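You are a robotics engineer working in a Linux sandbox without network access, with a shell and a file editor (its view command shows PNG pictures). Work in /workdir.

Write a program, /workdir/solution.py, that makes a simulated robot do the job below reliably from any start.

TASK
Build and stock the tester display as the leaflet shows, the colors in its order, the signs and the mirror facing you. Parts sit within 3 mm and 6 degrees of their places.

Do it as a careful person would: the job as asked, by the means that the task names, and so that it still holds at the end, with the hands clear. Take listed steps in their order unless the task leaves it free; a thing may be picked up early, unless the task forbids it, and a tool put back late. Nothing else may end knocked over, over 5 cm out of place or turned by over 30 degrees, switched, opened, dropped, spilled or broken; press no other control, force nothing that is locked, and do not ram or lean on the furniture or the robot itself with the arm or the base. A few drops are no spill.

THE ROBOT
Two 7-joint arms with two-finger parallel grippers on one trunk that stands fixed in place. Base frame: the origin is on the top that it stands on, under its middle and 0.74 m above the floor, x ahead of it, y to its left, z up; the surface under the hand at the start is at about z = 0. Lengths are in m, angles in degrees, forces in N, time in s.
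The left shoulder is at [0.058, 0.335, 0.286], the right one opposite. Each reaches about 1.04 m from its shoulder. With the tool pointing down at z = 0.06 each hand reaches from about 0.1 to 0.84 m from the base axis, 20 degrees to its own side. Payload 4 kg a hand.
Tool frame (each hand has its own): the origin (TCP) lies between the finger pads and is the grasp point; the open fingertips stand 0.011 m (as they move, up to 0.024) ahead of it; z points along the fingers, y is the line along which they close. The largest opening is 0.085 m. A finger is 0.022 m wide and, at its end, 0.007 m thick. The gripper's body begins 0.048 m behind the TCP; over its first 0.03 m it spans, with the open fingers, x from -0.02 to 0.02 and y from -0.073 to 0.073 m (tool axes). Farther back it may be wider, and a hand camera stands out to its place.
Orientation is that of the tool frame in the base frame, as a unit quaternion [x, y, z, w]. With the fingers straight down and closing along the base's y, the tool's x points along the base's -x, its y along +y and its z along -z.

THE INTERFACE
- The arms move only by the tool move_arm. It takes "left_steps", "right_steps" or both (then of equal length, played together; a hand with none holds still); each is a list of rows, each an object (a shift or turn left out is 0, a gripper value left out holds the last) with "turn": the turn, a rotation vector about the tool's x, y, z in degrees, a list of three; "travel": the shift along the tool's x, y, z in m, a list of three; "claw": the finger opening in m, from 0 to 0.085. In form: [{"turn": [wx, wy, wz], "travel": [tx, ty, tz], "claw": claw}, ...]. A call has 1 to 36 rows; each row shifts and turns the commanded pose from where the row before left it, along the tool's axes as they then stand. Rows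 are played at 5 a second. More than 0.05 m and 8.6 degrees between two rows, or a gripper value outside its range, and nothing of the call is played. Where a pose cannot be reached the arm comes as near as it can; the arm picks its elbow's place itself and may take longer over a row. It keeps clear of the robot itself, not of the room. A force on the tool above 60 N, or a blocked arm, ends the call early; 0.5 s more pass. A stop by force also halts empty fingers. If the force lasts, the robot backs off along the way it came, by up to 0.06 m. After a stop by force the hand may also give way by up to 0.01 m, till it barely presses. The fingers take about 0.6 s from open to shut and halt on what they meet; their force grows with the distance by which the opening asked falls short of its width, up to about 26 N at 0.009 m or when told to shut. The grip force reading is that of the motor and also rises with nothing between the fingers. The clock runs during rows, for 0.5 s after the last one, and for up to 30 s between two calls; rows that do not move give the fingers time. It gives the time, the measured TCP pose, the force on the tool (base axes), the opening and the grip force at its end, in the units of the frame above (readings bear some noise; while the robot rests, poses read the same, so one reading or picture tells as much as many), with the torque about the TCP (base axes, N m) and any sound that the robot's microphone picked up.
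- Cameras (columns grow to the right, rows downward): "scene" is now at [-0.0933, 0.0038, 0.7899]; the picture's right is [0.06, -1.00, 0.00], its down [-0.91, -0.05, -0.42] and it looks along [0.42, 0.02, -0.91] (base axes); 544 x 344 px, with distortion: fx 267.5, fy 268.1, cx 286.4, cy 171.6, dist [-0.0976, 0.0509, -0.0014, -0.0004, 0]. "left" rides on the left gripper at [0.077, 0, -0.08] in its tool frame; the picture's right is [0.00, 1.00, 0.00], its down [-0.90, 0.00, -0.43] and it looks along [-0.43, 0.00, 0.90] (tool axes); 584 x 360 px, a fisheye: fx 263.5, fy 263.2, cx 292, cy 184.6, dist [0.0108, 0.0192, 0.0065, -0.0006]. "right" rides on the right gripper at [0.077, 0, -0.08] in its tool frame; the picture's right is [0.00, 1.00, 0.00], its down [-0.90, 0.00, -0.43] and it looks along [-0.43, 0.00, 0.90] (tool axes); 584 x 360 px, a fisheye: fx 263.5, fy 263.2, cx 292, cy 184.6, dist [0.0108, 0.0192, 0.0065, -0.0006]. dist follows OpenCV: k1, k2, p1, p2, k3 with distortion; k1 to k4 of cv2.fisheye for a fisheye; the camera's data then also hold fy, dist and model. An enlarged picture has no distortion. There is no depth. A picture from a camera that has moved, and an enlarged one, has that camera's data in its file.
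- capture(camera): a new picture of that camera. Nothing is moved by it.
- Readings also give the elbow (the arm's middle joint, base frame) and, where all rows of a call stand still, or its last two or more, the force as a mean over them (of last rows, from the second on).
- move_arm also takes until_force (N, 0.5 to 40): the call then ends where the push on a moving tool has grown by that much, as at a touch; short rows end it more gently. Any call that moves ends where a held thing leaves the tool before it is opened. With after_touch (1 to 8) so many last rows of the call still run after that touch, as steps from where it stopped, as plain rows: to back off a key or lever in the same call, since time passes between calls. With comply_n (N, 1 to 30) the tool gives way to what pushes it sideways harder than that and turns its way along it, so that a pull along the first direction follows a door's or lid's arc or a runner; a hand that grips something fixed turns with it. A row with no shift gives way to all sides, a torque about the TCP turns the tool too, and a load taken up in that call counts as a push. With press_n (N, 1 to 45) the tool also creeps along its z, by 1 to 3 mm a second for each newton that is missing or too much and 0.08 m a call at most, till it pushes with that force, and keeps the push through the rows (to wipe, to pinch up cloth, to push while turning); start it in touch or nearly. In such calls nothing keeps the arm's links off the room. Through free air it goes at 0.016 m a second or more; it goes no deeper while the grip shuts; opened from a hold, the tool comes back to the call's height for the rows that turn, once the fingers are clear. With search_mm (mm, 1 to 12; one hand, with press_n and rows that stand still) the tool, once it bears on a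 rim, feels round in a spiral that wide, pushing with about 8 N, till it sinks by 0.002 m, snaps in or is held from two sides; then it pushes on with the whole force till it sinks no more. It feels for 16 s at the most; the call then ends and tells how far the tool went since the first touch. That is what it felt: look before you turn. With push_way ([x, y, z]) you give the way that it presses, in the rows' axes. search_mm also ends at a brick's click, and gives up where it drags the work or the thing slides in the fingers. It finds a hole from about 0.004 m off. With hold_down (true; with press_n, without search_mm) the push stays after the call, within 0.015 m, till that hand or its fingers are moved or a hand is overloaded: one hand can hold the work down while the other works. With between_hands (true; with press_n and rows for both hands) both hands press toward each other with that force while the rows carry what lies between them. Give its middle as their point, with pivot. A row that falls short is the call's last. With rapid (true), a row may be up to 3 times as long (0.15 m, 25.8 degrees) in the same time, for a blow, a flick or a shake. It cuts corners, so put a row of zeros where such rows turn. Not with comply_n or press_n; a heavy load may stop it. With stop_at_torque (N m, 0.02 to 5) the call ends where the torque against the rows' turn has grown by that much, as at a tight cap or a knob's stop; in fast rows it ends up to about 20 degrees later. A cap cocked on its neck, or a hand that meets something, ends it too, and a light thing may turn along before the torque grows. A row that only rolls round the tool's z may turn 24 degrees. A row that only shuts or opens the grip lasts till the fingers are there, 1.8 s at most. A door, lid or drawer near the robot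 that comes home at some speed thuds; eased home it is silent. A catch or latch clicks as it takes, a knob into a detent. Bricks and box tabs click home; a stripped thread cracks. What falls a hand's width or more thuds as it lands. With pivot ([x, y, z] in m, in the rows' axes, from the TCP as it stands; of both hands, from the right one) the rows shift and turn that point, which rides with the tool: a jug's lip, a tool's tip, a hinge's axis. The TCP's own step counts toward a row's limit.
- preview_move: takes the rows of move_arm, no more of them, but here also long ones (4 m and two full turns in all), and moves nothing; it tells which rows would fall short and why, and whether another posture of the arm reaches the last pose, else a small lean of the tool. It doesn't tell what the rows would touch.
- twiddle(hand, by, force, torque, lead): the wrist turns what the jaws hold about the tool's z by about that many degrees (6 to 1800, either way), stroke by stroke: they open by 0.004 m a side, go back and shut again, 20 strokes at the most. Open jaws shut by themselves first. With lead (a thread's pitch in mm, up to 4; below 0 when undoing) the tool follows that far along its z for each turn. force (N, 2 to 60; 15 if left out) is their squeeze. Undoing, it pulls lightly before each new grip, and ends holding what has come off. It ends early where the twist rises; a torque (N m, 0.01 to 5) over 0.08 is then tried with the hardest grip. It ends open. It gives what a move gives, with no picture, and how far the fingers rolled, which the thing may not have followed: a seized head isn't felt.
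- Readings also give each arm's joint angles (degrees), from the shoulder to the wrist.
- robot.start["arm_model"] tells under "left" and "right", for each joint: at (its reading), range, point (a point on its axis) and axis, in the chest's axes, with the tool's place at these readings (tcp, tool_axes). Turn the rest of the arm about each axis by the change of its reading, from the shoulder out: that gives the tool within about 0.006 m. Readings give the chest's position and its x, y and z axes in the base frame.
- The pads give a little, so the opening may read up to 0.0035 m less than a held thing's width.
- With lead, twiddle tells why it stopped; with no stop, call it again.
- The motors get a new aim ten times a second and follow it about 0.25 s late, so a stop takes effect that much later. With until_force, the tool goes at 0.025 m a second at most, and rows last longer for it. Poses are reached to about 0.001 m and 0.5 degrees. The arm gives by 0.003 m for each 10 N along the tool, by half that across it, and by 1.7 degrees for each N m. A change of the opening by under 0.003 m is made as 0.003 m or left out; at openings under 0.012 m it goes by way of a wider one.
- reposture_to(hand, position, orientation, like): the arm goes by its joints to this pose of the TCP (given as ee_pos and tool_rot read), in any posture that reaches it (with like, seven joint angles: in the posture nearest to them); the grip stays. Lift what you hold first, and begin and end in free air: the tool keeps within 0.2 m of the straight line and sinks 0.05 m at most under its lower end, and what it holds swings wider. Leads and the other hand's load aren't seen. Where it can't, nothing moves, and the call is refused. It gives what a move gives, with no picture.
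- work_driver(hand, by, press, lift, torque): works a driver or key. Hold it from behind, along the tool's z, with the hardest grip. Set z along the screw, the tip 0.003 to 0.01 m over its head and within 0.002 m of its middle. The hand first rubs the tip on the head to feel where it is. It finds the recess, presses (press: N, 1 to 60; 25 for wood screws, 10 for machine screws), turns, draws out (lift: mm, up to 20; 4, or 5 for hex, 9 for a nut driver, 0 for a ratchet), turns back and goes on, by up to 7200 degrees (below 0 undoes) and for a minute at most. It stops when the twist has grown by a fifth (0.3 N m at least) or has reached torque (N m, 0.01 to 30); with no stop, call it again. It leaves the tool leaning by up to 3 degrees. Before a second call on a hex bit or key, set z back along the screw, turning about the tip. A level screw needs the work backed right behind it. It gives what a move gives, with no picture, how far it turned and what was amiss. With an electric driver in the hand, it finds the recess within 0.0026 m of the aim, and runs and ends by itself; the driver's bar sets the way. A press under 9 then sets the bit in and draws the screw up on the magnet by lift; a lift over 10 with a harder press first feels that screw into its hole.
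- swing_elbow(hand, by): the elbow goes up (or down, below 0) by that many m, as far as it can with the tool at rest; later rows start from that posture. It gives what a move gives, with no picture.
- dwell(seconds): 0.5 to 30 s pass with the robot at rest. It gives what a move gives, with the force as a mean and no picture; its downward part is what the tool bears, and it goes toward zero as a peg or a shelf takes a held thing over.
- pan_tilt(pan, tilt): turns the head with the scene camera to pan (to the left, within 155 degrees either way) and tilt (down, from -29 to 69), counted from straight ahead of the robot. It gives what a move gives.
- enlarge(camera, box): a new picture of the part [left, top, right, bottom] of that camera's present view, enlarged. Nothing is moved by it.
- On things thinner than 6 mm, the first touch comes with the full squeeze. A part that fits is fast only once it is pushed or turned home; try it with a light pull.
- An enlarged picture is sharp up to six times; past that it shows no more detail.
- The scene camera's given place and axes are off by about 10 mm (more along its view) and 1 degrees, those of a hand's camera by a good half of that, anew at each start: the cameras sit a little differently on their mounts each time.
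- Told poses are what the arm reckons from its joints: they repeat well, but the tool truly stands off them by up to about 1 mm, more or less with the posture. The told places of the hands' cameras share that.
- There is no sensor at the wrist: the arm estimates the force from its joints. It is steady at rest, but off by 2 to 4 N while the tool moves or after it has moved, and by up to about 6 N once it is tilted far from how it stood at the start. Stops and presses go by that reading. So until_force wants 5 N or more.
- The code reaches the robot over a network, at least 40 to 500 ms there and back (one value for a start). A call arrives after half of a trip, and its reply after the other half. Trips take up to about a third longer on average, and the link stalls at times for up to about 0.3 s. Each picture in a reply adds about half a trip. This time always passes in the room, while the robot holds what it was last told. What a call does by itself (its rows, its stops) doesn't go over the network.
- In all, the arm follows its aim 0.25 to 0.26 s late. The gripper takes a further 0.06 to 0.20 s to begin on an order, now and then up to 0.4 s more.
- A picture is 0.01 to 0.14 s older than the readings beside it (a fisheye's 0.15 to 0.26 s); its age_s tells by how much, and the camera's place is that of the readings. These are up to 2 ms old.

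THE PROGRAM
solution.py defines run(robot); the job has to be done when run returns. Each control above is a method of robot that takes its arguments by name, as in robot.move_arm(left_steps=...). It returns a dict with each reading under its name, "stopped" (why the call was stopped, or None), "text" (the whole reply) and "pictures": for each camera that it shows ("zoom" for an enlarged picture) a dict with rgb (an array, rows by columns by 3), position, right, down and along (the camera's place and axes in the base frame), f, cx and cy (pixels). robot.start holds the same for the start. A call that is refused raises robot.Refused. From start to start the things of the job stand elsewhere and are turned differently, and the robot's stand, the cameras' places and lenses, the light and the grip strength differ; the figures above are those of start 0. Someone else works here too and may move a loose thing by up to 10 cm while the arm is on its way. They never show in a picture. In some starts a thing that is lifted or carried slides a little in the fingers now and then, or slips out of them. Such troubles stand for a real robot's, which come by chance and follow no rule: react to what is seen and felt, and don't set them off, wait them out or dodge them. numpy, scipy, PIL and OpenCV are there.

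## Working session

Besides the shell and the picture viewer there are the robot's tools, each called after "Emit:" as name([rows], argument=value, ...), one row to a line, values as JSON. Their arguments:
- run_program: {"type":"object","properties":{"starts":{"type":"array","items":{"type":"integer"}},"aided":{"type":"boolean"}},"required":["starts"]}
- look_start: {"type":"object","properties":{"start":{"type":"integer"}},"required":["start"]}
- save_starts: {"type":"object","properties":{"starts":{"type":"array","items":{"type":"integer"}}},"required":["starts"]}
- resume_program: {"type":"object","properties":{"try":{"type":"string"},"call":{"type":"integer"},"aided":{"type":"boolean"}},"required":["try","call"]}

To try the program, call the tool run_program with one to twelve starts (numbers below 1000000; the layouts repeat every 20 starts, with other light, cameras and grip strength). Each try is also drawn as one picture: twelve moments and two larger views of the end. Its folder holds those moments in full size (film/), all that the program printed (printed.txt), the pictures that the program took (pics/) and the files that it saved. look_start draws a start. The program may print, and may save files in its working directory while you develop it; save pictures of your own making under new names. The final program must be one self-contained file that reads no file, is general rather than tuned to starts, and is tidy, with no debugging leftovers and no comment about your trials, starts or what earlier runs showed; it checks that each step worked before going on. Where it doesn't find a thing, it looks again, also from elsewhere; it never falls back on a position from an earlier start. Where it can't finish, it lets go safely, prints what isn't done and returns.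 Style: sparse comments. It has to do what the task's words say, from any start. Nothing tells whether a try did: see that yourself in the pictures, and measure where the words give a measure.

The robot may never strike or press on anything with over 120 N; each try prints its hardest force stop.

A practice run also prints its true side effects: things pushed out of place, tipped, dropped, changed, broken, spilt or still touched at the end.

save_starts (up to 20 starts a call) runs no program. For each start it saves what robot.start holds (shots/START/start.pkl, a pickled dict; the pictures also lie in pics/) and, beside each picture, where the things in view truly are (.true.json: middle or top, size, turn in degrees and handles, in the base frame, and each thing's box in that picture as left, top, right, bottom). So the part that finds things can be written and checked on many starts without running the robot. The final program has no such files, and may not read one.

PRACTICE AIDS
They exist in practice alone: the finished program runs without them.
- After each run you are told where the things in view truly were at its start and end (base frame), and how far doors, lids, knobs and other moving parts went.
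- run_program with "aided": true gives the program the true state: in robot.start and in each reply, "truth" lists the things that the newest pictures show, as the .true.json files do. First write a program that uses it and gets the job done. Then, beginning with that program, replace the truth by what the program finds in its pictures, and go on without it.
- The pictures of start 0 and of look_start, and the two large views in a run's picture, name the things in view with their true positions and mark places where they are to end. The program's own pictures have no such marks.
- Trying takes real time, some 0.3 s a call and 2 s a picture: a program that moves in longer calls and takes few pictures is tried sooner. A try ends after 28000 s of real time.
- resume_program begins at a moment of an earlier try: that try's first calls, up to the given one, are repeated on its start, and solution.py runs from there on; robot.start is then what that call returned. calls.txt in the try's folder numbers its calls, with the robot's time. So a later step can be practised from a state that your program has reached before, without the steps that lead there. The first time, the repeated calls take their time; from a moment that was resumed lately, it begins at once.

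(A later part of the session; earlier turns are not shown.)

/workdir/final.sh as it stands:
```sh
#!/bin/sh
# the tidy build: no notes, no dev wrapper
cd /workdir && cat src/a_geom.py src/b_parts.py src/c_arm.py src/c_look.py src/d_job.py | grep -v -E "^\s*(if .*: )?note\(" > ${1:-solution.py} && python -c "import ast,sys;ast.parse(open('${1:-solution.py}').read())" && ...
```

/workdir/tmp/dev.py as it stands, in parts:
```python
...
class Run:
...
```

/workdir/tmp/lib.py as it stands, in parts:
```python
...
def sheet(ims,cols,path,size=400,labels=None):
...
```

```bash
cd /workdir && cat src/c_arm.py src/z_dev.py tmp/dev.py tmp/y2.py tmp/x4.py tmp/ed.py
```

```text
# ---------------------------------------------------------------- the robot

class Trouble(Exception):
    """A step didn't work."""


@functools.lru_cache(maxsize=None)
def gripper(opening_mm):
    half, tip = opening_mm / 2, fingertip(opening_mm * MM) / MM
    hand = Shape()
    for inner, outer, depth, z0, z1 in ((half, half + 8, 11.5, tip - 38, tip),
                                        (half + 6, half + 14, 11.5, tip - 38, tip - 10),
                                        (half + 2, half + 32, 19, -48, tip - 38)):
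        hand.box(-depth, depth, inner, outer, z0, z1, drawn=False)
        hand.box(-depth, depth, -outer, -inner, z0, z1, drawn=False)
    span = 64 + opening_mm * 9 / 85
    return hand.box(-20, 20, -span, span, -90, -48, drawn=False)


WRIST = (Shape().box(-38, 38, -42, 42, -150, -78, drawn=False)
         .box(-46, 46, -46, 46, -350, -140, drawn=False)
         .box(0, 100, -22, 22, -125, -66, drawn=False)
         .box(0, 85, -50, 50, -200, -140, drawn=False))
TRUNK = Shape().box(-100, 75, -30, 30, 70, 100, drawn=False).box(-100, 15, -30, 30, 100, 450, drawn=False)
COLUMNS = Shape()
COLUMNS.skin = np.vstack([np.c_[circle(radius, x, y), np.full(48, z)] * MM
                          for x, y, radius, low, high in ((0, 0, 55, 0, 80),
                                                          (58, 335, 52, 0, 220), (58, 335, 88, 220, 450),
                                                          (58, -335, 52, 0, 220), (58, -335, 88, 220, 450))
                          for z in range(low, high + 1, 10)])
BODY = [(TRUNK, np.eye(4)), (COLUMNS, np.eye(4))]
SHOULDER = np.array([0.058, 0.335, 0.286])
UPPER_ARM, FOREARM, WRIST_BACK = 0.421, 0.314, 0.31
ELBOW_OUT = 30 * DEG
JOINT_LIMITS = np.array([168, 120, 168, 144, 168, 112, 168])
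AIM_STEP = np.r_[[1 * MM] * 3, [0.5 * DEG] * 3]   # the arm's aim moves by whole such steps


def wrist_of(tool):
    return tool[:3, 3] - WRIST_BACK * tool[:3, 2]


def between(start, end, share):
    twist = Rotation.from_matrix(start[:3, :3].T @ end[:3, :3]).as_rotvec()
    return frame(start[:3, 3] + share * (end[:3, 3] - start[:3, 3]),
                 start[:3, :3] @ Rotation.from_rotvec(share * twist).as_matrix())


def trace(poses, pace, twist=8.0):
    """Poses along straight lines through the given ones, pace and twist apart at most."""
    path = [poses[0]]
    for start, end in zip(poses, poses[1:]):
        step = offset_of(inv(start) @ end)
        count = int(np.ceil(max(np.linalg.norm(step[:3]) / pace,
                                np.linalg.norm(step[3:]) / DEG / twist, 1e-6)))
        path += [between(start, end, (i + 1) / count) for i in range(count)]
    return path


def as_rows(path):
    steps = [offset_of(inv(a) @ b) for a, b in zip(path, path[1:])]
    return [{'travel': s[:3].tolist(), 'turn': (s[3:] / DEG).tolist()} for s in steps]


class Link:
    """The robot and its latest readings."""

    def __init__(self, robot):
        self.robot, self.now = robot, dict(robot.start)

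    def call(self, control, **arguments):
        try:
            reply = getattr(self.robot, control)(**arguments)
        except self.robot.Refused as refusal:
            raise Trouble(f'{control} was refused: {refusal}') from None
        self.now.update(reply)
        return reply


class Camera:
    def __init__(self, link, name):
        self.link, self.name = link, name
        self.lens = link.robot.start['pictures'][name]
        self.balance = white_balance(self.lens['rgb'])
        self.correction = np.eye(4)

    def told_pose(self):
        return Picture(self.lens).told

    def in_the_way(self, told):
        return []

    def picture(self, data):
        picture = Picture(data, self.correction, self.balance)
        picture.blockers = self.in_the_way(picture.told)
        return picture

    def capture(self):
        return self.picture(self.link.call('capture', camera=self.name)['pictures'][self.name])

    def look(self, points, margin=4 * MM):
        """An enlarged picture of these points."""
        wide = Picture(self.lens)
        wide.pose = self.told_pose() @ self.correction
        around = (np.asarray(points)[:, None] + margin * np.vstack([np.eye(3), -np.eye(3)]))
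        at = wide.pixels(around.reshape(-1, 3))
        size = np.array(wide.rgb.shape[1::-1]) - 1
        low, high = np.clip(at.min(0), 0, size), np.clip(at.max(0), 0, size)
        half = np.maximum((high - low) / 2, size / 12)
        middle = np.clip((low + high) / 2, half, size - half)
        box = np.rint(np.r_[middle - half, middle + half]).astype(int).tolist()
        return self.picture(self.link.call('enlarge', camera=self.name, box=box)['pictures']['zoom'])


class Hand(Camera):
    def __init__(self, link, name):
        super().__init__(link, name)
        self.side = 1 if name == 'left' else -1
        self.mounts = [inv(self.pose) @ Picture(self.lens).told]
        self.held = None        # the part in the fingers
        self.hold = None        # its pose in the tool's frame
        self.span = 0.0         # its width between the pads

    def reading(self, what):
        return np.array(self.link.now[f'{self.name}_{what}'])

    @property
    def pose(self):
        return frame(self.reading('ee_pos'), Rotation.from_quat(self.reading('tool_rot')).as_matrix())

    @property
    def opening(self):
        return float(np.clip(self.reading('grip_width'), 0, 0.085))

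    @property
    def mount(self):
        first = self.mounts[0]
        return first @ nudge(np.median([offset_of(inv(first) @ m) for m in self.mounts], 0))

    def told_pose(self):
        return self.pose @ self.mount

    def picture(self, data):
        self.mounts.append(inv(self.pose) @ Picture(data).told)
        return super().picture(data)

    def tool_at(self, picture):
        return picture.told @ inv(self.mount)

    def in_the_way(self, told):
        return [(gripper(round(self.opening / MM)), told @ inv(self.mount)), (TRUNK, np.eye(4))]

    def posture(self, pose):
        """The joint angles at a pose with the elbow up and somewhat out."""
        x, z, tcp = pose[:3, [0, 2, 3]].T * (1, self.side, 1)
        wrist = tcp - WRIST_BACK * z - SHOULDER
        span, line = np.linalg.norm(wrist), unit(wrist)
        along = np.clip((UPPER_ARM ** 2 - FOREARM ** 2 + span ** 2) / (2 * span * UPPER_ARM), -1, 1)
        up = unit(Z - line[2] * line)
        out = np.cos(ELBOW_OUT) * up + np.sin(ELBOW_OUT) * np.cross(up, line)
        upper = along * line + np.sqrt(1 - along ** 2) * out
        links = np.array([Z, upper, unit(wrist - UPPER_ARM * upper), z])
        hinges = np.vstack([Y, unit(np.cross(links[:-1], links[1:])), np.cross(x, z)])
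        joints = np.zeros(7)
        joints[1::2] = np.arccos(np.clip((links[:-1] * links[1:]).sum(1), -1, 1))
        joints[0::2] = np.arctan2((np.cross(hinges[:-1], hinges[1:]) * links).sum(1),
                                  (hinges[:-1] * hinges[1:]).sum(1))
        return joints * (-1, 1, 1, 1, 1, 1, 1) / DEG

    def strain(self, pose):
        """How near a pose brings the arm to its limits; infinite beyond them."""
        joints = self.posture(pose)
        ahead, out, _ = wrist_of(pose) * (1, self.side, 1)
        past_the_trunk = out < -0.25 or (out < 0 and ahead < 0.1)
        if (np.abs(joints) > JOINT_LIMITS).any() or joints[3] < 20 or past_the_trunk:
            return np.inf
        elbow, wrist, roll = joints[[3, 5, 6]]
        excess = (35 - elbow) / 10, 2 * (elbow - 141.5), (25 - wrist) / 10, (abs(roll) - 120) / 12
        return np.maximum(0, excess).sum()

    @property
    def awry(self):
        return np.abs(self.reading('joint angles') - self.posture(self.pose)).max() > 40

    def across(self, start, goal):
        """Poses from start to goal that turn the way round which the wrist allows."""
        shares = np.linspace(0, 1, 9)
        short = [between(start, goal, share) for share in shares]
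        roll = np.array([self.posture(pose)[6] for pose in short])
        unwind = self.side * (np.unwrap(roll, period=360)[-1] - roll[-1])
        return [spun(pose, [unwind * share])[0] for pose, share in zip(short, shares)]

    def reaches(self, *poses):
        rows = as_rows(trace([self.pose, *poses], 0.3, 60))
        reply = self.link.call('preview_move', **{f'{self.name}_steps': rows})
        if 'fall short' in reply['text']: note('  preview', len(rows), reply['text'])
        return 'fall short' not in reply['text']

    def play(self, rows, **options):
        """Plays rows; gives why they were stopped, if they were."""
        for first in range(0, len(rows), 36):
            reply = self.link.call('move_arm', **{f'{self.name}_steps': rows[first:first + 36]}, **options)
            if self.held and self.opening < self.span - 3.5 * MM:
                lost, self.held = self.held, None
                here = self.pose[:2, 3]
                lost.fell_at = here + np.clip((lost.home[:2, 3] - here) / 2, -0.05, 0.05)
                raise Trouble(f'the {lost.name} left the fingers')
            if reply['stopped'] or 'leant on' in reply['text']:
                return reply['stopped'] or 'it leant on something'
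        return None

    def move(self, *poses, pace=None, claw=None, **options):
        pace = pace or (0.025 if self.held else 0.045)
        rows = as_rows(trace([self.pose, *poses], pace, 6 if self.held else 8)) + [{}, {}]
        if claw is not None:
            rows[0]['claw'] = claw
        return self.play(rows, **options)

    def go(self, *poses, **options):
        """Moves through free air and makes sure that it arrived."""
        for _ in range(3):
            stopped = self.move(*poses, **options)
            miss = offset_of(inv(self.pose) @ poses[-1])
            off = np.linalg.norm(miss[:3]), np.linalg.norm(miss[3:])
            if stopped or off[0] > 0.01 or off[1] > 3 * DEG:
                break
            if off[0] < 1.8 * MM and off[1] < 1 * DEG:
                return
            poses = poses[-1:]
        raise Trouble(f'the {self.name} hand fell short ({stopped or "out of reach"})')

    def step(self, steps, **options):
        """Moves by whole aim steps along and about the base's axes."""
        delta, pose = np.multiply(steps, AIM_STEP), self.pose
        goal = frame(pose[:3, 3]) @ nudge(delta) @ frame(rotation=pose[:3, :3])
        return self.play(as_rows(trace([pose, goal], 2 * MM, 2)) + [{}], **options)

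    def reposture(self, pose):
        """Goes to a pose by the joints, if the arm finds a way."""
        try:
            self.link.call('reposture_to', hand=self.name, position=pose[:3, 3].tolist(),
                           orientation=Rotation.from_matrix(pose[:3, :3]).as_quat().tolist(),
                           like=self.posture(pose).tolist())
        except Trouble:
            note('  reposture refused')
            return False
        return True

    def claw(self, opening):
        self.play([{'claw': float(np.clip(opening, 0, 0.085))}, {}, {}])




import pickle as _pickle
np.set_printoptions(precision=2, suppress=True, linewidth=200)
_NOTES = []
def note(*a):
    _NOTES.append(' '.join(map(str, a)))
def show(pose):
    return offset_of(pose) / spread(1, 1, 1, 1, 1, 1)
class _Spy:
    def __init__(s, robot):
        s._r, s.start, s.Refused, s.log = robot, robot.start, robot.Refused, [('start', {}, robot.start)]
    def __getattr__(s, name):
        def f(**k):
            r = getattr(s._r, name)(**k)
            s.log.append((name, k, r))
            for p in r.get('pictures', {}).values(): p['call'] = len(s.log) - 1
            if r.get('stopped'): note('   [%d] stopped:' % (len(s.log) - 1), r['stopped'][:70])
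            if 'leant' in r['text']: note('   [%d] LEANT' % (len(s.log) - 1))
            snd = [l for l in r['text'].split('\n') if 'sound' in l or 'heard' in l or 'microphone' in l]
            if snd: note('   [%d]' % (len(s.log) - 1), snd)
            return r
        return f
_fits = []
_settle = settle_together
def settle_together(ps, members, pivot, sigma, reaches):
    got = _settle(ps, members, pivot, sigma, reaches)
    for p in ps:
        old = [f for f in _fits[-3:] if f['call'] == p.data.get('call')]
        if old and old[-1]['share'] >= got[1]: continue
        marks = []
        for shape, pose, blockers in members:
            seen = inv(p.pose) @ got[0] @ pose
            pts, found, normals, strength = p.find_edges(shape, seen, 3, blockers)
            at = p.image_of(carry(seen, pts))
            marks.append(np.c_[at, ((at - found) * normals).sum(1), strength])
        _fits[-3:] = [f for f in _fits[-3:] if f['call'] != p.data.get('call')]
        _fits.append(dict(call=p.data.get('call'), marks=np.vstack(marks), before=members[0][1], after=got[0] @ members[0][1], share=got[1],
                          correction=inv(p.told) @ p.pose, tool=[b[1] for b in p.blockers]))
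    return got
_states = {}
_paint = Round.paint
def _p(s, hue, rivals): s.hue = hue; _paint(s, hue, rivals)
Round.paint = _p
def _state(job):
    cams = [job.scene, *job.hands.values()]
    return dict(parts=[{k: copy.deepcopy(v) for k, v in vars(p).items() if k not in ('shape', 'mask', 'outline')} for p in (job.plinth, *job.parts)],
                cams=[dict(correction=c.correction, balance=c.balance, mounts=getattr(c, 'mounts', [])[-9:],
                           lens={**c.lens, 'rgb': c.lens['rgb'].shape}) for c in cams],
                trays=[p for _, p in job.trays], spans=[h.span for h in job.hands.values()],
                held=[(job.parts.index(h.held) if h.held else None, h.hold) for h in job.hands.values()])
def _restore(spy, st):
    spy.start = dict(st['now'], **spy.start)
    spy.start['pictures'] = {n: {**c['lens'], 'rgb': np.full(c['lens']['rgb'], 99, np.uint8)} for n, c in zip(('scene', 'left', 'right'), st['cams'])}
    job = Job(spy)
    for p, d in zip((job.plinth, *job.parts), st['parts']):
        vars(p).update(d)
        if 'hue' in d: p.paint(d['hue'], [e['hue'] for e in st['parts'] if 'hue' in e and e['name'][:3] == d['name'][:3]])
    for c, d in zip([job.scene, *job.hands.values()], st['cams']):
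        c.correction, c.balance, c.mounts = d['correction'], d['balance'], d['mounts']
    for h, (i, hold) in zip(job.hands.values(), st['held']):
        h.held, h.hold = (None if i is None else job.parts[i]), hold
    job.trays = list(zip((PANEL_TRAY, TESTER_TRAY), st.get('trays', [])))
    if not job.trays:
        ps = [p.pose if not p.fitted else p.home for p in (*job.parts[:2], job.parts[-1])]
        if all(p is not None for p in ps): job.trays = [(PANEL_TRAY, between(*ps[:2], 0.5)), (TESTER_TRAY, ps[2])]
    for h, s in zip(job.hands.values(), st.get('spans', [])): h.span = s
    return job
def _marked(name):
    inner = getattr(Job, name)
    def outer(job, *a):
        n = len(job.link.robot.log) - 1
        _states[n + _BASE[0]] = dict(_state(job), now={k: v for k, v in job.link.now.items() if k not in ('pictures', 'truth')})
        note('==' if name == 'persist' else '  --', name.replace('persist', 'install'), [x.name for x in a if hasattr(x, 'name')], 'after call', n + _BASE[0], 'log', n, 'wall %d cpu %d sim %d' % (_time.time() - _T0, _time.process_time(), job.link.now['time']))
        return inner(job, *a)
    setattr(Job, name, outer)
import time as _time
_T0, _BASE = _time.time(), [0]
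for _n in ('persist', 'insert'): _marked(_n)
_run = run
def run(robot):
    spy = _Spy(robot)
    try:
        if 'RESUME' in globals():
            _BASE[0] = RESUME[1]
            job = _restore(spy, _pickle.load(open('/workdir/runs/%s/states.pkl' % RESUME[0], 'rb'))[RESUME[1]])
            resumed(job) if 'resumed' in globals() else job.build()
        else:
            _run(spy)
    finally:
        print('END wall %d cpu %d' % (_time.time() - _T0, _time.process_time()))
        open('notes.txt', 'w').write('\n'.join(_NOTES) + '\n')
        _pickle.dump(spy.log, open('log.pkl', 'wb'))
        _pickle.dump(_fits, open('fits.pkl', 'wb'))
        _pickle.dump(_states, open('states.pkl', 'wb'))
import sys,pickle,glob,os,numpy as np,cv2
sys.path.insert(0,'/workdir/tmp')
from lib import sheet
np.set_printoptions(precision=2,suppress=True,linewidth=200)
src=''.join(open(f'/workdir/src/{n}.py').read() for n in ('a_geom','b_parts','c_arm','c_look','d_job','z_dev'))
exec(compile(src,'solution','exec'),globals())
class Run:
    def __init__(s,name):
        d=f'/workdir/runs/{name}/'
        s.log,s.fits,s.states=(pickle.load(open(d+f+'.pkl','rb')) for f in ('log','fits','states'))
        s.cams=s.states[max(s.states)]['cams'] if s.states else None
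    def now(s,call):
        now={}
        for n,k,r in s.log[:call+1]: now.update(r)
        return now
    def job(s,call,at=None):
        class R: Refused=RuntimeError; start={}
        st=s.states[max(c for c in s.states if c<=call)]
        job=_restore(R(),st); job.link.now=s.now(call if at is None else at); return job
    def pic(s,call):
        job=s.job(max(call,min(s.states)),call); n,k,r=s.log[call]
        cam={'scene':job.scene,**job.hands}[k['camera']]
        return job,cam,cam.picture(list(r['pictures'].values())[0])
    def fit(s,call): return [f for f in s.fits if f['call']==call][-1]
    def truth(s,call,name,near):
        ts=[t for t in s.log[call][2].get('truth',[]) if name in t['name']]
        return min(ts,key=lambda t:np.linalg.norm(np.array(t['centre'])-near)) if ts else None
    def stage(s,name):
        """calls at which install / insert of a part began"""
        out=[]
        f=[p for p in ('notes.txt','printed.txt') if os.path.exists(s.dir+p)]
def overlay(p,members,scale=2):
    im=np.uint8(np.clip((np.clip(p.rgb,0,255)/255.)**.8*255,0,255)); im=cv2.resize(im,None,fx=scale,fy=scale,interpolation=cv2.INTER_CUBIC)
    for shape,pose,blockers in members:
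        seen=inv(p.pose)@pose
        pts,found,normals,strength=p.find_edges(shape,seen,3,blockers)
        at=p.image_of(carry(seen,pts)); r=((at-found)*normals).sum(1)
        for (u,v),rr,s in zip(at,r,strength):
            cv2.circle(im,(int((scale*u+(scale-1)/2)*8),int((scale*v+(scale-1)/2)*8)),7*scale,(0,255,0) if abs(rr)<1.2 and s>1.5 else (255,0,0) if s>1.5 else (0,160,255),-1,cv2.LINE_AA,3)
    return im
def installs(run):
    """(part name, first call, last call)"""
    d=f'/workdir/runs/{run}/'; f=d+'notes.txt' if os.path.exists(d+'notes.txt') else d+'printed.txt'
    L=[(l.split("'")[1],int(l.split(' log ')[1].split()[0])) for l in open(f) if l.startswith('== install')]
    return [(n,a,b) for (n,a),(_,b) in zip(L,L[1:]+[(0,10**6)])]
exec(open('/workdir/tmp/dev.py').read())
import time,json
r=Run('033_start8011')
job=r.job(315)
part=[p for p in job.parts if p.name=='pot 3'][0]
def pic(n,cam):
    f=f'/workdir/runs/032_start8011/pics/{n}_zoom'
    d={k:np.array(v) if isinstance(v,list) else v for k,v in json.load(open(f+'.json')).items()}
    d['rgb']=cv2.imread(f+'.png')[:,:,::-1]
    job.link.now[f'{cam}_grip_width']=0.085
    return job.hands[cam].picture(d)
for ids,around in (((389,394,399),(0.134,-0.213)),((415,422,425),(0.119,-0.209)),((472,479,482),(0.119,-0.209))):
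    pics=[pic(n,c) for n,c in zip(ids,('right','left','left'))]
    part.home=shift(0.134,-0.217,0.001)
    part.pose=None
    pose,share=spot_fallen(pics,part,np.array(around),job.things(part),job.trays)
    print(ids,share,show(pose),lean(pose),_NOTES[-1])
    part.pose=pose
    for name,goals in (('seat',[job.seat_of(part)]),('aside',spun(job.plinth.pose@shift(0.16,0),range(0,360,30)))):
        t=time.time()
        got=list(itertools.islice(job.choices(part,pose,goals),3))
        print(' ',name,len(got),round(time.time()-t,1),[(h.name,round(180-lean(s@g.pose)),round(heading(s@g.pose)),h.posture(s@g.pose).round()) for h,s,g,e in got])

_play = Hand.play
_DROP = {}
def _dropping(self, rows, **options):
    if self.held and _DROP.get(self.held.name) is not None:
        name = self.held.name
        if _DROP[name] < len(rows):
            k = _DROP.pop(name)
            rows = [dict(r) for r in rows[:k + 1]] + [dict(r) for r in rows[k + 1:k + 3]] + [{}] * 3 + [{'claw': 0}, {}, {}]
            rows[k]['claw'] = min(self.span + 0.004, 0.085)
            note('  DROP', name, 'row', k)
        else:
            _DROP[name] -= len(rows)
    return _play(self, rows, **options)
Hand.play = _dropping
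RESUME=('026_start2011',38)
_DROP.update({'left side': 6, 'right side': 10, 'pot tier': 6, 'tester tier': 9})
def resumed(job):
    for part in job.parts[:4]:
        if all(p is job.plinth or p.fitted for p in job.carriers(part)):
            job.persist(part)
    job.clear_for(None)

def sub(path, old, new, count=1):
    s=open(path).read()
    assert old in s, (path, old)
    open(path,'w').write(s.replace(old,new,count))
def cut(path, a, b, new):
    s=open(path).read()
    i=s.index(a); k=s.index(b,i) if b else len(s)
    open(path,'w').write(s[:i]+new+s[k:])
A,B,C,L,J,D=[f'/workdir/src/{n}.py' for n in ('a_geom','b_parts','c_arm','c_look','d_job','z_dev')]
```

```bash
cd /workdir && cat src/a_geom.py
```

```text
"""Builds and stocks the tester display.

Parts are found by fitting their outlines to enlarged pictures. Each one is measured again
in the hand, set over its place, eased in under a force limit, and checked afterwards.
"""
import contextlib
import copy
import dataclasses
import functools
import heapq
import itertools

import cv2
import numpy as np
from numpy.linalg import inv
from scipy.ndimage import gaussian_filter1d, map_coordinates
from scipy.optimize import least_squares
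from scipy.spatial.transform import Rotation

MM = 0.001
DEG = np.pi / 180
X, Y, Z = np.eye(3)


# ---------------------------------------------------------------- poses (4 x 4)

def frame(position=(0, 0, 0), rotation=None):
    pose = np.eye(4)
    pose[:3, 3] = position
    if rotation is not None:
        pose[:3, :3] = rotation
    return pose


def shift(x=0.0, y=0.0, z=0.0):
    return frame((x, y, z))


def turn(axis, degrees):
    return frame(rotation=Rotation.from_rotvec(np.multiply(axis, degrees * DEG)).as_matrix())


def nudge(six):
    return frame(six[:3], Rotation.from_rotvec(six[3:6]).as_matrix())


def offset_of(pose):
    return np.r_[pose[:3, 3], Rotation.from_matrix(pose[:3, :3]).as_rotvec()]


def carry(pose, points):
    return np.asarray(points) @ pose[:3, :3].T + pose[:3, 3]


def unit(v):
    return v / (np.linalg.norm(v, axis=-1, keepdims=True) + 1e-12)


def angle_gap(a, b):
    return np.abs((np.subtract(a, b) + 180) % 360 - 180)


def heading(pose):
    return np.arctan2(pose[1, 0], pose[0, 0]) / DEG


def lean(pose):
    return np.arccos(np.clip(pose[2, 2], -1, 1)) / DEG


def toppled(pose):
    return lean(pose) > 5


def level(pose):
    return frame(pose[:3, 3]) @ turn(Z, heading(pose))


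def corners(low, high):
    return np.array(list(itertools.product(*zip(low, high))), float)


# ---------------------------------------------------------------- shapes

def rectangle(x0, x1, y0, y1):
    return np.array([[x0, y0], [x1, y0], [x1, y1], [x0, y1]], float)


def circle(radius, x=0.0, y=0.0, sides=48):
    a = np.arange(sides) * 2 * np.pi / sides
    return np.c_[x + radius * np.cos(a), y + radius * np.sin(a)]


class Shape:
    """Convex solids, seen by their outline, and rims, seen as the border of a bright face."""

    def __init__(self, cue=None, spacing=2 * MM):
        self.cue, self.spacing = cue, spacing
        self.solids = []
        self.boxes = []
        self.edges = np.zeros((0, 14))   # point, tangent, two face normals, rounding, is a rim

    def _edge(self, a, b, first, second, rounding, rim):
        length = np.linalg.norm(b - a)
        count = max(1, int(length / self.spacing), min(4, int(length / MM)))
        points = a + np.outer((np.arange(count) + 0.5) / count, b - a)
        rest = np.tile(np.r_[unit(b - a), first, second, rounding, rim], (count, 1))
        self.edges = np.vstack([self.edges, np.c_[points, rest]])

    def prism(self, outline, low, high, pose=np.eye(4), rounding=0.0, drawn=True):
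        """Adds a solid; outline, low and high are in mm."""
        outline, low, high, rounding = outline * MM, low * MM, high * MM, rounding * MM
        axis = pose[:3, 2]
        under, over = (carry(pose, np.c_[outline, np.full(len(outline), z)]) for z in (low, high))
        walls = unit(np.cross(np.roll(under, -1, 0) - under, axis))
        normals = np.vstack([walls, -axis, axis])
        anchors = np.vstack([under, under[0], over[0]])
        self.solids.append(np.c_[normals, (normals * anchors).sum(1)])
        both = np.vstack([under, over])
        self.boxes.append((both.min(0), both.max(0)))
        if drawn:
            before = np.roll(walls, 1, 0)
            inset = rounding * (walls + before) / (1 + (walls * before).sum(1, keepdims=True))
            under, over = under - inset + rounding * axis, over - inset - rounding * axis
            for i in range(len(outline)):
                j = (i + 1) % len(outline)
                self._edge(under[i], under[j], walls[i], -axis, rounding, 0)
                self._edge(over[i], over[j], walls[i], axis, rounding, 0)
                self._edge(under[i], over[i], walls[i], before[i], rounding, 0)
        return self

    def box(self, x0, x1, y0, y1, z0, z1, **more):
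        return self.prism(rectangle(x0, x1, y0, y1), z0, z1, **more)

    def rim(self, outline, z, hole=True, pose=np.eye(4)):
        points = carry(pose, np.c_[outline, np.full(len(outline), z)] * MM)
        axis = pose[:3, 2]
        for a, b in zip(points, np.roll(points, -1, 0)):
            outward = unit(np.cross(b - a, axis))
            self._edge(a, b, axis, -outward if hole else outward, 0, 1)
        return self

    def line(self, a, b, face, outward):
        """Adds one stretch of a face's border."""
        self._edge(np.multiply(a, MM), np.multiply(b, MM), face, outward, 0, 1)
        return self

    def band(self, outline, low, high):
        """Adds the borders of a stripe round a solid."""
        for z, inward in ((low, Z), (high, -Z)):
            points = np.c_[outline, np.full(len(outline), z)] * MM
            for a, b in zip(points, np.roll(points, -1, 0)):
                self._edge(a, b, unit(np.cross(b - a, Z)), inward, 0, 1)
        return self

    def only(self, chosen):
        """The same shape, seen only by some of its edge points."""
        less = copy.copy(self)
        less.edges = self.edges[chosen]
        return less

    def above(self, z):
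        return self.only(self.edges[:, 2] >= z)

    def starkest(self, eye):
        """Leaves out the rims with a wall in view below them, whose foot could pass for the rim."""
        e = self.edges
        return self.only((e[:, 13] == 0) | ((e[:, 9:12] * unit(eye - e[:, :3])).sum(1) < 0.02))

    @property
    def hull(self):
        return np.vstack([corners(*box) for box in self.boxes])

    def skin(self):
        """Points all over the boxes around the solids."""
        clouds = []
        for low, high in self.boxes:
            lines = [np.linspace(a, b, int((b - a) / (9 * MM)) + 2) for a, b in zip(low, high)]
            grid = np.array(list(itertools.product(*lines)))
            clouds.append(grid[((grid == low) | (grid == high)).any(1)])
        return np.vstack(clouds)

    def gap_to(self, points):
        return min(np.maximum(low - points, points - high).max(1).min(initial=1.0)
                   for low, high in self.boxes)

    def crossed(self, eye, points, reach):
        """Which rays from eye through points meet a solid before reach times their length."""
        rays = points - eye
        hit = np.zeros(len(points), bool)
        for planes in self.solids:
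            slope = rays @ planes[:, :3].T
            slope[np.abs(slope) < 1e-12] = 1e-12
            t = (planes[:, 3] - planes[:, :3] @ eye) / slope
            enter = np.where(slope < 0, t, 0).max(1)
            leave = np.where(slope > 0, t, np.inf).min(1)
            hit |= (enter < leave) & (enter < reach)
        return hit

    def seen_from(self, eye):
        """Visible edge points with their tangents and the way out of the part."""
        e = self.edges
        rim = e[:, 13] > 0
        sight = unit(eye - e[:, :3])
        first, second = (e[:, 6:9] * sight).sum(1), (e[:, 9:12] * sight).sum(1)
        keep = np.where(rim, first > 0.15, first * second < 0)
        e, rim, sight = e[keep], rim[keep], sight[keep]
        out = unit(np.cross(e[:, 3:6], sight))
        away = np.where(rim[:, None], e[:, 9:12], e[:, 6:9] + e[:, 9:12])
        out *= np.sign((out * away).sum(1))[:, None]
        points = e[:, :3] + out * e[:, 12:13]
        hidden = np.where(rim, self.crossed(eye, points, 0.995),
                          self.crossed(eye, points + out * 0.6 * MM, np.inf))
        return points[~hidden], e[~hidden, 3:6], out[~hidden]


# ---------------------------------------------------------------- pictures

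class Picture:
    """One picture; told is the camera's pose as given, pose the corrected one."""

    def __init__(self, data, correction=np.eye(4), balance=1.0, blockers=()):
        self.data = data
        self.rgb = (data['rgb'] * balance).astype(np.float32)
        axes = np.c_[data['right'], data['down'], data['along']]
        self.told = frame(data['position'], Rotation.from_matrix(axes).as_matrix())
        self.pose = self.told @ correction
        self.blockers = list(blockers)
        self._cues = {}

    def cue(self, rule):
        if rule not in self._cues:
            self._cues[rule] = rule(self.rgb).astype(np.float32)
        return self._cues[rule]

    def image_of(self, points):
        """Pixels of points given in the camera's frame."""
        d = self.data
        x, y, z = np.moveaxis(points, -1, 0)
        if d.get('model') == 'fisheye':
            r = np.hypot(x, y) + 1e-12
            angle = np.arctan2(r, z)
            scale = angle * np.polyval([*d['dist'][::-1], 1], np.minimum(angle, 1.6) ** 2) / r
            a, b = x * scale, y * scale
        else:
            z = np.maximum(z, 1e-4)
            a, b = x / z, y / z
            if d.get('model') == 'radial':
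                k1, k2, p1, p2, k3 = d['dist']
                r2 = a * a + b * b
                scale = np.polyval([k3, k2, k1, 1], r2)
                a, b = (a * scale + 2 * p1 * a * b + p2 * (r2 + 2 * a * a),
                        b * scale + 2 * p2 * a * b + p1 * (r2 + 2 * b * b))
        return np.stack([d['f'] * a + d['cx'], d.get('fy', d['f']) * b + d['cy']], -1)

    def pixels(self, points):
        return self.image_of(carry(inv(self.pose), points))

    def inside(self, pixels, margin=0):
        height, width = self.rgb.shape[:2]
        return ((pixels >= margin) & (pixels <= (width - 1 - margin, height - 1 - margin))).all(-1)

    def sample(self, image, pixels, order=1):
        return map_coordinates(image, [pixels[..., 1], pixels[..., 0]], order=order, mode='nearest')

    def outline(self, shape, seen_as, blockers=()):
        """Edge points of a shape posed as seen_as in the camera, their pixels and normals."""
        eye = inv(seen_as)[:3, 3]
        points, tangents, out = shape.seen_from(eye)
        in_camera = carry(seen_as, points)
        keep = in_camera[:, 2] > 0.01
        for other, pose in [*self.blockers, *blockers]:
            to_other = inv(pose) @ self.pose
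            keep &= ~other.crossed(to_other[:3, 3], carry(to_other, in_camera), 0.995)
        points, tangents, out = points[keep], tangents[keep], out[keep]
        at, ahead, beside = (self.image_of(carry(seen_as, points + d * 1e-4))
                             for d in (0, tangents, out))
        along = unit(ahead - at)
        normals = np.c_[-along[:, 1], along[:, 0]]
        normals *= np.sign((normals * (beside - at)).sum(1))[:, None]
        clear = np.linalg.norm(ahead - at, axis=1) > 0.04 * np.linalg.norm(beside - at, axis=1)
        return points[clear], at[clear], normals[clear]

    def find_edges(self, shape, seen_as, reach, blockers=()):
        """For each edge point, the clearest fall of the shape's cue within reach pixels."""
        points, at, normals = self.outline(shape, seen_as, blockers)
        keep = self.inside(at, 5)
        points, at, normals = points[keep], at[keep], normals[keep]
        if not len(points):
            return points, at, normals, np.zeros(0)
        steps = np.arange(-reach - 3, reach + 3.01, 0.5)
        line = at[:, None] + steps[None, :, None] * normals[:, None]
        along = np.c_[-normals[:, 1], normals[:, 0]][:, None]
        cue = self.cue(shape.cue)
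        profile = np.mean([self.sample(cue, line + k * along) for k in (-2, -1, 0, 1, 2)], 0)
        fall = -2 * gaussian_filter1d(profile, 1.8, axis=1, order=1, mode='nearest')
        middle = fall[:, 1:-1]
        peak = (middle >= fall[:, :-2]) & (middle > fall[:, 2:]) & (np.abs(steps[1:-1]) <= reach)
        merit = np.where(peak, middle * np.exp(-0.5 * (steps[1:-1] / reach) ** 2), 0)
        best = merit.argmax(1) + 1
        rows = np.arange(len(points))
        left, top, right = (fall[rows, best + k] for k in (-1, 0, 1))
        fine = np.clip((left - right) / np.minimum(left - 2 * top + right, -1e-9) / 2, -0.5, 0.5)
        found = at + (steps[best] + 0.5 * fine)[:, None] * normals
        return points, found, normals, np.where(merit.max(1) > 0, top, 0)


# ---------------------------------------------------------------- fitting

EDGE_FLOOR = 1.5


def fit(terms, spread, reaches):
    """Finds the parameters that lay shapes on their edges in the pictures.

    A term is (picture, shape, parameters -> the shape's pose in that camera, what may hide it);
    spread is how far each parameter may lie from zero. Gives them and the share of the edges met.
    """
    spread = np.asarray(spread, float)
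    x = np.zeros(len(spread))
    share = 0.0
    for reach in reaches:
        matches = [picture.find_edges(shape, posed(x), reach, blockers)
                   for picture, shape, posed, blockers in terms]

        def misses(values):
            return [((picture.image_of(carry(posed(values), points)) - found) * normals).sum(1)
                    for (picture, _, posed, _), (points, found, normals, _) in zip(terms, matches)]

        strength = np.concatenate([m[3] for m in matches])
        trust = np.clip(strength / EDGE_FLOOR - 0.7, 0, 1)
        miss = np.concatenate(misses(x))
        slopes = np.stack([(np.concatenate(misses(x + step)) - miss) / 1e-3
                           for step in np.diag(spread * 1e-3)], 1)
        step = np.zeros(len(x))
        for width in np.geomspace(reach, max(reach / 6, 0.5), 6):
            weight = 0.5 * trust / (1 + ((miss + slopes @ step) / width) ** 2) ** 2
            normal = slopes.T @ (slopes * weight[:, None]) + np.eye(len(x))
            step = -np.linalg.solve(normal, slopes.T @ (weight * miss) + x / spread)
        x = x + step * spread
        met = (np.abs(np.concatenate(misses(x))) < 1.2) & (strength > EDGE_FLOOR)
        share = float(met.sum() / max(len(met), 30))
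    return x, share


def patch(span, step):
    """Level offsets that cover a square."""
    line = np.arange(-span, span + step / 2, step)
    return np.array([(dx, dy, 0) for dx in line for dy in line])


def spun(pose, angles):
    return [frame(pose[:3, 3]) @ turn(Z, a) @ frame(rotation=pose[:3, :3]) for a in angles]


def sweep(picture, shape, poses, offsets, step, blockers=(), allowed=None, crop=False, grain=0.1):
    """The pose, moved by one of the offsets, that best suits the picture, and a score up to 1.
    One outline serves for the offsets within a square of side grain."""
    to_camera = inv(picture.pose)
    middle = carry(to_camera @ poses[0], shape.hull.mean(0))
    blur = max(1.0, 0.6 * step * picture.data['f'] / max(middle[2], 0.05))
    rise_y, rise_x = np.gradient(cv2.GaussianBlur(picture.cue(shape.cue), (0, 0), blur) * blur)

    def scores(points, normals, offsets):
        at = picture.pixels(points + offsets[:, None])
        inside = picture.inside(at)
        col, row = np.moveaxis(np.rint(at * inside[..., None]).astype(int), -1, 0)
        gx, gy = rise_x[row, col], rise_y[row, col]
        size = np.hypot(gx, gy) + 1e-6
        agreement = np.maximum(-(gx * normals[:, 0] + gy * normals[:, 1]) / size, 0)
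        return (inside * agreement ** 4 * size / (size + EDGE_FLOOR)).mean(1)

    best = (0.0, poses[0])
    for pose in poses:
        left = offsets if allowed is None else offsets[allowed(pose, offsets)]
        cells = np.rint(left / grain).astype(int)
        for cell in np.unique(cells, axis=0):
            tried = left[(cells == cell).all(1)]
            there = frame(tried.mean(0)) @ pose
            points, at, normals = picture.outline(shape, to_camera @ there, blockers)
            if crop:
                points, normals = points[picture.inside(at)], normals[picture.inside(at)]
            if len(points) < 12:
                continue
            for count, kept in ((32, 60), (160, 1)):
                some = np.linspace(0, len(points) - 1, min(len(points), count)).astype(int)
                score = scores(carry(pose, points[some]), normals[some], tried)
                tried = tried[np.argsort(-score)[:kept]]
            if score.max() > best[0]:
                best = (float(score.max()), frame(tried[0]) @ pose)
    return best[1], best[0]
```

```bash
cd /workdir && ./final.sh && grep -n -v -E "^  (line|down|look|hold|sight|width)" runs/035_start9016/notes.txt | cut -c1-200 | sed -n 10,110p
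```

```text
10:right view 1.0
11:right view 0.9928909952606635
12:right 0.9988151658767772 [-4.71  2.07 -2.74  0.49 -0.31  0.61] [237.26 109.43   0.     0.     0.    -0.81]
13:scene 1.0 [-10.09  12.56  -9.72   0.22   0.81   0.52]
14:hues [339.  38. 133. 230. 358.  23. 267.]
15:  found left side 1.0 [208.   305.28   4.09  -0.02  -0.02  -1.11]
16:  found right side 1.0 [336.68 303.12   3.91  -0.    -0.01  -1.04]
17:  found pot tier 0.74 [275.44 463.62   4.42   0.15  -0.1  -91.04]
18:  found tester tier 0.94 [273.7  380.61   4.67   0.17  -0.11 -91.03]
19:  found tester 4 0.79 [ 230.17 -173.69    3.94    0.01   -0.01    0.  ]
20:  found tester 3 0.93 [ 228.65 -277.42    3.91   -0.     -0.      0.  ]
21:  found tester 2 0.95 [ 230.96 -121.59    3.96   -0.01   -0.     -0.  ]
22:  found tester 1 0.85 [ 229.77 -225.91    3.92    0.     -0.01    0.  ]
23:  found pot 1 0.93 [ 165.16 -198.86    3.93   -0.     -0.02    0.  ]
24:  found pot 2 0.96 [ 164.25 -270.94    3.96   -0.01   -0.02   -0.  ]
25:  found pot 3 0.92 [ 70.97 -81.61   3.81  -0.01  -0.02  -0.  ]
26:  found header sign 1.0 [ 349.7  -201.17    4.26    0.01   -0.01   -0.84]
27:  found mirror 0.82 [ 289.29 -260.66    4.08    0.01    0.03   -1.46]
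28:  found small sign 0.69 [ 287.35 -144.05    3.9     0.01   -0.     -0.15]
29:== install ['left side'] after call 41 log 41 wall 78 cpu 9 sim 59
30:  grip left yaw 89 89 lean 30 30 w 0.055 [ 9.   28.5  25.65] [ 12.  40. -50. 141.  53.  59. -19.] [ 21.  43. -47. 125.  46.  66. -11.]
36:  -- insert ['left', 'left side'] after call 54 log 54 wall 104 cpu 9 sim 90
41:   [62] stopped: stopped in row 20 (left hand): the force on the tool changed by as muc
43:  seated 0.92 [-0.34 -0.02  0.68  0.62  0.05  0.06] 0.94
44:== install ['right side'] after call 65 log 65 wall 128 cpu 10 sim 107
45:  grip left yaw 89 90 lean 0 0 w 0.055 [-0.   28.5  28.06] [-34.  36. -55. 130.  50.  39.  33.] [ 24.  40. -49. 115.  43.  45. -10.]
51:  -- insert ['left', 'right side'] after call 77 log 77 wall 149 cpu 10 sim 127
52:   [79] stopped: stopped in row 21 (left hand): the held thing left the tool; the comma
53:TROUBLE the right side left the fingers
54:  display 0.84 [ 1. -2.  0. -0.  0.  0.]
55:  tray 0.94 [-4.34  0.78  0.    0.   -0.    0.99]
56:  tray 0.88 [ 5.48  3.37 -0.03 -0.   -0.    0.83]
57:  sought 0.42 [219.02  -5.72  64.44] lean 60.8 [-0.85  0.19  0.49]
58:  found tester tier 0.95 [273.53 380.54   4.79   0.17  -0.11 -91.06]
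59:  found right side 0.93 [ 435.79 -148.44    3.97    0.01   -0.    -16.01]
60:  found tester 3 0.9 [ 228.69 -277.59    3.86   -0.01   -0.      0.  ]
61:  found tester 2 0.95 [ 230.95 -121.62    3.93    0.01   -0.01   -0.  ]
62:  found tester 1 0.85 [ 229.85 -225.89    3.88   -0.     -0.01    0.  ]
63:  found pot 1 0.95 [ 165.13 -198.92    3.92   -0.01   -0.01    0.  ]
64:  found pot 2 0.94 [ 164.28 -271.      3.91   -0.01   -0.01   -0.  ]
65:  found pot 3 0.94 [ 70.97 -81.59   3.84  -0.    -0.02  -0.  ]
66:  found header sign 1.0 [ 349.79 -201.23    4.22    0.02   -0.02   -0.85]
67:  found mirror 0.82 [ 289.29 -260.69    4.06    0.01    0.03   -1.44]
68:  grip left yaw 74 90 lean 0 0 w 0.055 [-0.   28.5  28.06] [ 37.  60. -35.  58.  32.  70.  38.] [ 24.  40. -49. 115.  43.  45. -10.]
70:TROUBLE the right side is not where it was
71:  display 0.84 [ 1. -2.  0. -0.  0.  0.]
72:  reposture right [-55.5   4.4 -35.9 100.5   2.7  76.2 138.7] [ 426.75 -148.35  307.98    0.    180.      0.  ]
73:  tray 0.0 [-0.  0.  0. -0. -0. -0.]
74:  tray 0.71 [-1.66 -0.37 -0.53 -0.01 -0.   -0.63]
75:  upright 0.53 against 0.81 3.4
76:  sought 0.81 [ 355.13 -169.51  165.01] lean 3.4 [-0.04 -0.05  1.  ]
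77:TROUBLE the right side is out of reach
78:  reposture right [ -6.5  -6.7 -46.5 117.6  10.1  52.  134.7] [ 360.   -450.    320.     90.    155.88   -0.  ]
79:  display 0.84 [ 1. -2.  0. -0.  0.  0.]
80:  tray 0.0 [-0.  0.  0. -0. -0. -0.]
81:  tray 0.77 [ 0.36 -0.73 -0.63  0.   -0.02 -0.14]
82:  sought 0.83 [ 354.63 -183.78  209.25] lean 41.5 [-0.35 -0.56  0.75]
83:  grip right yaw -164 -90 lean 31 30 w 0.055 [  4.   -28.5   27.65] [-54.  28. -66. 115.  -6.  57.   9.] [ 47.  55. -37.  84.  35.  84.  -5.]
84:  reposture right [  6.3 -19.9 -35.9 125.1   2.3  56.  137.1] [ 372.65 -258.9   282.71 -147.96  -20.19    6.62]
86:TROUBLE the right side is not where it was
87:  display 0.84 [ 1. -2.  0. -0.  0.  0.]
88:  tray 0.0 [-0.  0.  0. -0. -0. -0.]
89:  tray 0.76 [ 0.18 -0.38 -0.23 -0.   -0.01 -0.02]
90:  sought 0.84 [ 356.78 -180.99  205.37] lean 39.8 [-0.36 -0.53  0.77]
91:  grip right yaw -173 -90 lean 32 15 w 0.055 [ -5.34 -28.5   34.44] [-74.  24. -84. 127. -10.  39.  11.] [ 39.  47. -43.  98.  37.  66.  -6.]
93:TROUBLE the right side is not where it was
94:== install ['small sign'] after call 158 log 158 wall 634 cpu 256 sim 387
95:  grip right yaw 0 0 lean 0 0 w 0.07 [-3.   -0.   17.33] [  4.  39. -50. 134.  60.  34.  77.] [ 50.  47. -42. 103.  43.  47.  66.]
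101:  -- insert ['right', 'small sign'] after call 171 log 171 wall 659 cpu 257 sim 412
106:   [181] stopped: stopped in row 19 (right hand): the force on the tool changed by as mu
108:  seated 0.95 [-1.    0.21  1.19 -0.3   0.48 -0.09] 0.95
109:== install ['right side'] after call 184 log 184 wall 690 cpu 259 sim 434
110:TROUBLE the right side is out of reach
111:  display 0.84 [ 0.99  1.01 -0.    0.    0.    0.  ]
112:  tray 0.0 [-0.  0.  0. -0. -0. -0.]
113:  tray 0.81 [-0.03 -0.02  0.3   0.01 -0.    0.06]
114:  sought 0.89 [ 354.92 -183.24  208.73] lean 40.6 [-0.34 -0.55  0.76]
115:  grip right yaw -165 -91 lean 31 30 w 0.055 [  4.   -28.5   27.65] [-53.  29. -66. 115.  -5.  57.   7.] [ 47.  55. -38.  85.  35.  83.  -5.]
117:TROUBLE the right side is not where it was
118:  display 0.84 [ 0.99  1.01 -0.    0.    0.    0.  ]
119:  tray 0.0 [-0.  0.  0. -0. -0. -0.]
120:  tray 0.8 [-0.09  0.11 -0.15  0.   -0.01 -0.  ]
121:  sought 0.87 [ 356.51 -181.55  205.72] lean 41.4 [-0.35 -0.56  0.75]
122:  grip right yaw -172 -91 lean 34 15 w 0.055 [ -5.34 -28.5   32.44] [-73.  25. -80. 127. -13.  39.  16.] [ 38.  46. -43.  98.  37.  66.  -7.]
124:TROUBLE the right side is not where it was
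125:  display 0.84 [ 0.99  1.01 -0.    0.    0.    0.  ]
126:  tray 0.0 [-0.  0.  0. -0. -0. -0.]
127:  tray 0.81 [-0.09 -0.2   0.27  0.    0.   -0.09]
128:  sought 0.87 [ 357.12 -180.95  204.29] lean 41.5 [-0.35 -0.56  0.75]
129:TROUBLE the right side is out of reach
130:  display 0.84 [ 0.99  1.01 -0.    0.    0.    0.  ]
131:  tray 0.0 [-0.  0.  0. -0. -0. -0.]
132:  tray 0.79 [ 0.17  0.09 -0.38 -0.   -0.01  0.07]
133:  sought 0.81 [ 356.27 -177.78  206.46] lean 44.0 [-0.31  0.62  0.72]
134:  grip left yaw 161 89 lean 34 30 w 0.055 [ 9.   28.5  30.65] [ 11.  38. -49.  94.  -3.  41. -28.] [ 46.  54. -38.  87.  35.  83.  -5.]
136:TROUBLE the right side is not where it was
137:== install ['header sign'] after call 257 log 257 wall 1285 cpu 620 sim 707
138:TROUBLE the header sign is out of reach
139:  display 0.84 [ 0.99  1.01 -0.    0.    0.    0.  ]
140:  found tester tier 0.95 [273.53 380.54   4.8    0.18  -0.11 -91.06]
141:  found tester 3 0.93 [ 228.72 -277.57    3.86   -0.     -0.01    0.  ]
```

```bash
cd /workdir && cat tmp/y1.py
```

```text
import sys,glob,json,cv2,numpy as np,os
sys.path.insert(0,'/workdir/tmp')
from lib import *
run,a,b=sys.argv[1],int(sys.argv[2]),int(sys.argv[3])
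ims=[];ids=[]
for f in sorted(glob.glob(f'runs/{run}/pics/*_zoom.png')):
    n=int(os.path.basename(f).split('_')[0])
    if a<=n<=b:
        j=json.load(open(f[:-4]+'.json'))
        print(n,np.round(j['position'],3),np.round(j['along'],2), j.get('time'))
        ims.append(cv2.imread(f)[:,:,::-1]);ids.append(n)
sheet(ims,6,'tmp/y1.png',260,ids)
```

```bash
cd /workdir && cat > tmp/z1.py <<'E'
exec(open('/workdir/tmp/dev.py').read())
r=Run('035_start9016')
for i in range(74,100):
    n,k,rep=r.log[i]
    print(i,n,k.get('camera'),len(k.get('left_steps',k.get('right_steps',[]))),np.round(rep.get('left_ee_pos',0),3),(rep.get('stopped') or '')[:50])
E
python tmp/z1.py; grep -n "found pot 1" runs/035_start9010/notes.txt; grep -l "left the fingers" runs/*/printed.txt | while read f; do echo $f $(grep -h "left the fingers" $f | sed 's/Setback: the //; s/TROUBLE the //; s/ left the fingers.*//' | tr '\n' ',') $(tail -2 $f | grep -E "complete|Not done" | cut -c1-40); done; ls runs/*/log.pkl | wc -l
```

```text
74 move_arm None 9 [0.36 0.3  0.07] 
75 move_arm None 3 [0.36 0.3  0.07] 
76 move_arm None 7 [0.36 0.3  0.11] 
77 enlarge left 0 0 
78 preview_move None 10 0 
79 move_arm None 21 [0.27 0.01 0.18] stopped in row 21 (left hand): the held thing left
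80 preview_move None 10 0 
81 move_arm None 21 [0.36 0.45 0.32] 
82 enlarge scene 0 0 
83 move_arm None 3 [0.36 0.45 0.32] 
84 move_arm None 3 [0.36 0.45 0.32] 
85 preview_move None 10 0 
86 move_arm None 20 [0.29 0.06 0.31] 
87 enlarge left 0 0 
88 preview_move None 10 0 
89 move_arm None 20 [ 0.27 -0.02  0.29] 
90 enlarge left 0 0 
91 preview_move None 10 0 
92 move_arm None 20 [0.2  0.06 0.29] 
93 enlarge left 0 0 
94 preview_move None 10 0 
95 move_arm None 20 [0.36 0.45 0.32] 
96 enlarge scene 0 0 
97 enlarge scene 0 0 
98 preview_move None 10 0 
99 move_arm None 20 [ 0.46 -0.16  0.27] 
19:  found pot 1 0.57 [381.31 384.06   3.99  -0.    -0.    -0.  ]
215:  found pot 1 0.94 [ 166.18 -129.21    3.99   -0.01   -0.01   -0.  ]
runs/020_start1004/printed.txt pot 2, Not done: pot 2.
runs/026_start6017/printed.txt pot 2, The display is complete.
runs/028_start49/printed.txt tester 3,tester 1,header sign,
runs/029_start49/printed.txt tester 4,tester 3,tester 2,pot 1,pot 2,header sign,
runs/030_start2011/printed.txt left side,right side,pot tier,tester tier,
runs/031_start7013/printed.txt tester tier,pot 1, The display is complete.
runs/031_start7015/printed.txt tester tier, The display is complete.
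runs/032_start8004/printed.txt tester tier,pot 3,pot 3,pot 3, The display is complete.
runs/032_start8011/printed.txt pot 3, Not done: pot 3.
runs/035_start9000/printed.txt tester tier, The display is complete.
runs/035_start9009/printed.txt pot tier, The display is complete.
runs/035_start9016/printed.txt right side, Not done: right side, pot tier, tester t
105
```

```bash
cd /workdir && cat > tmp/z1.py <<'E'
exec(open('/workdir/tmp/dev.py').read())
r=Run('035_start9016')
ims=[list(r.log[i][2]['pictures'].values())[0]['rgb'] for i in (82,87,90,93)]
sheet(ims,2,'tmp/a.png',560,[82,87,90,93])
E
python tmp/z1.py
```

```text
(no output)
```

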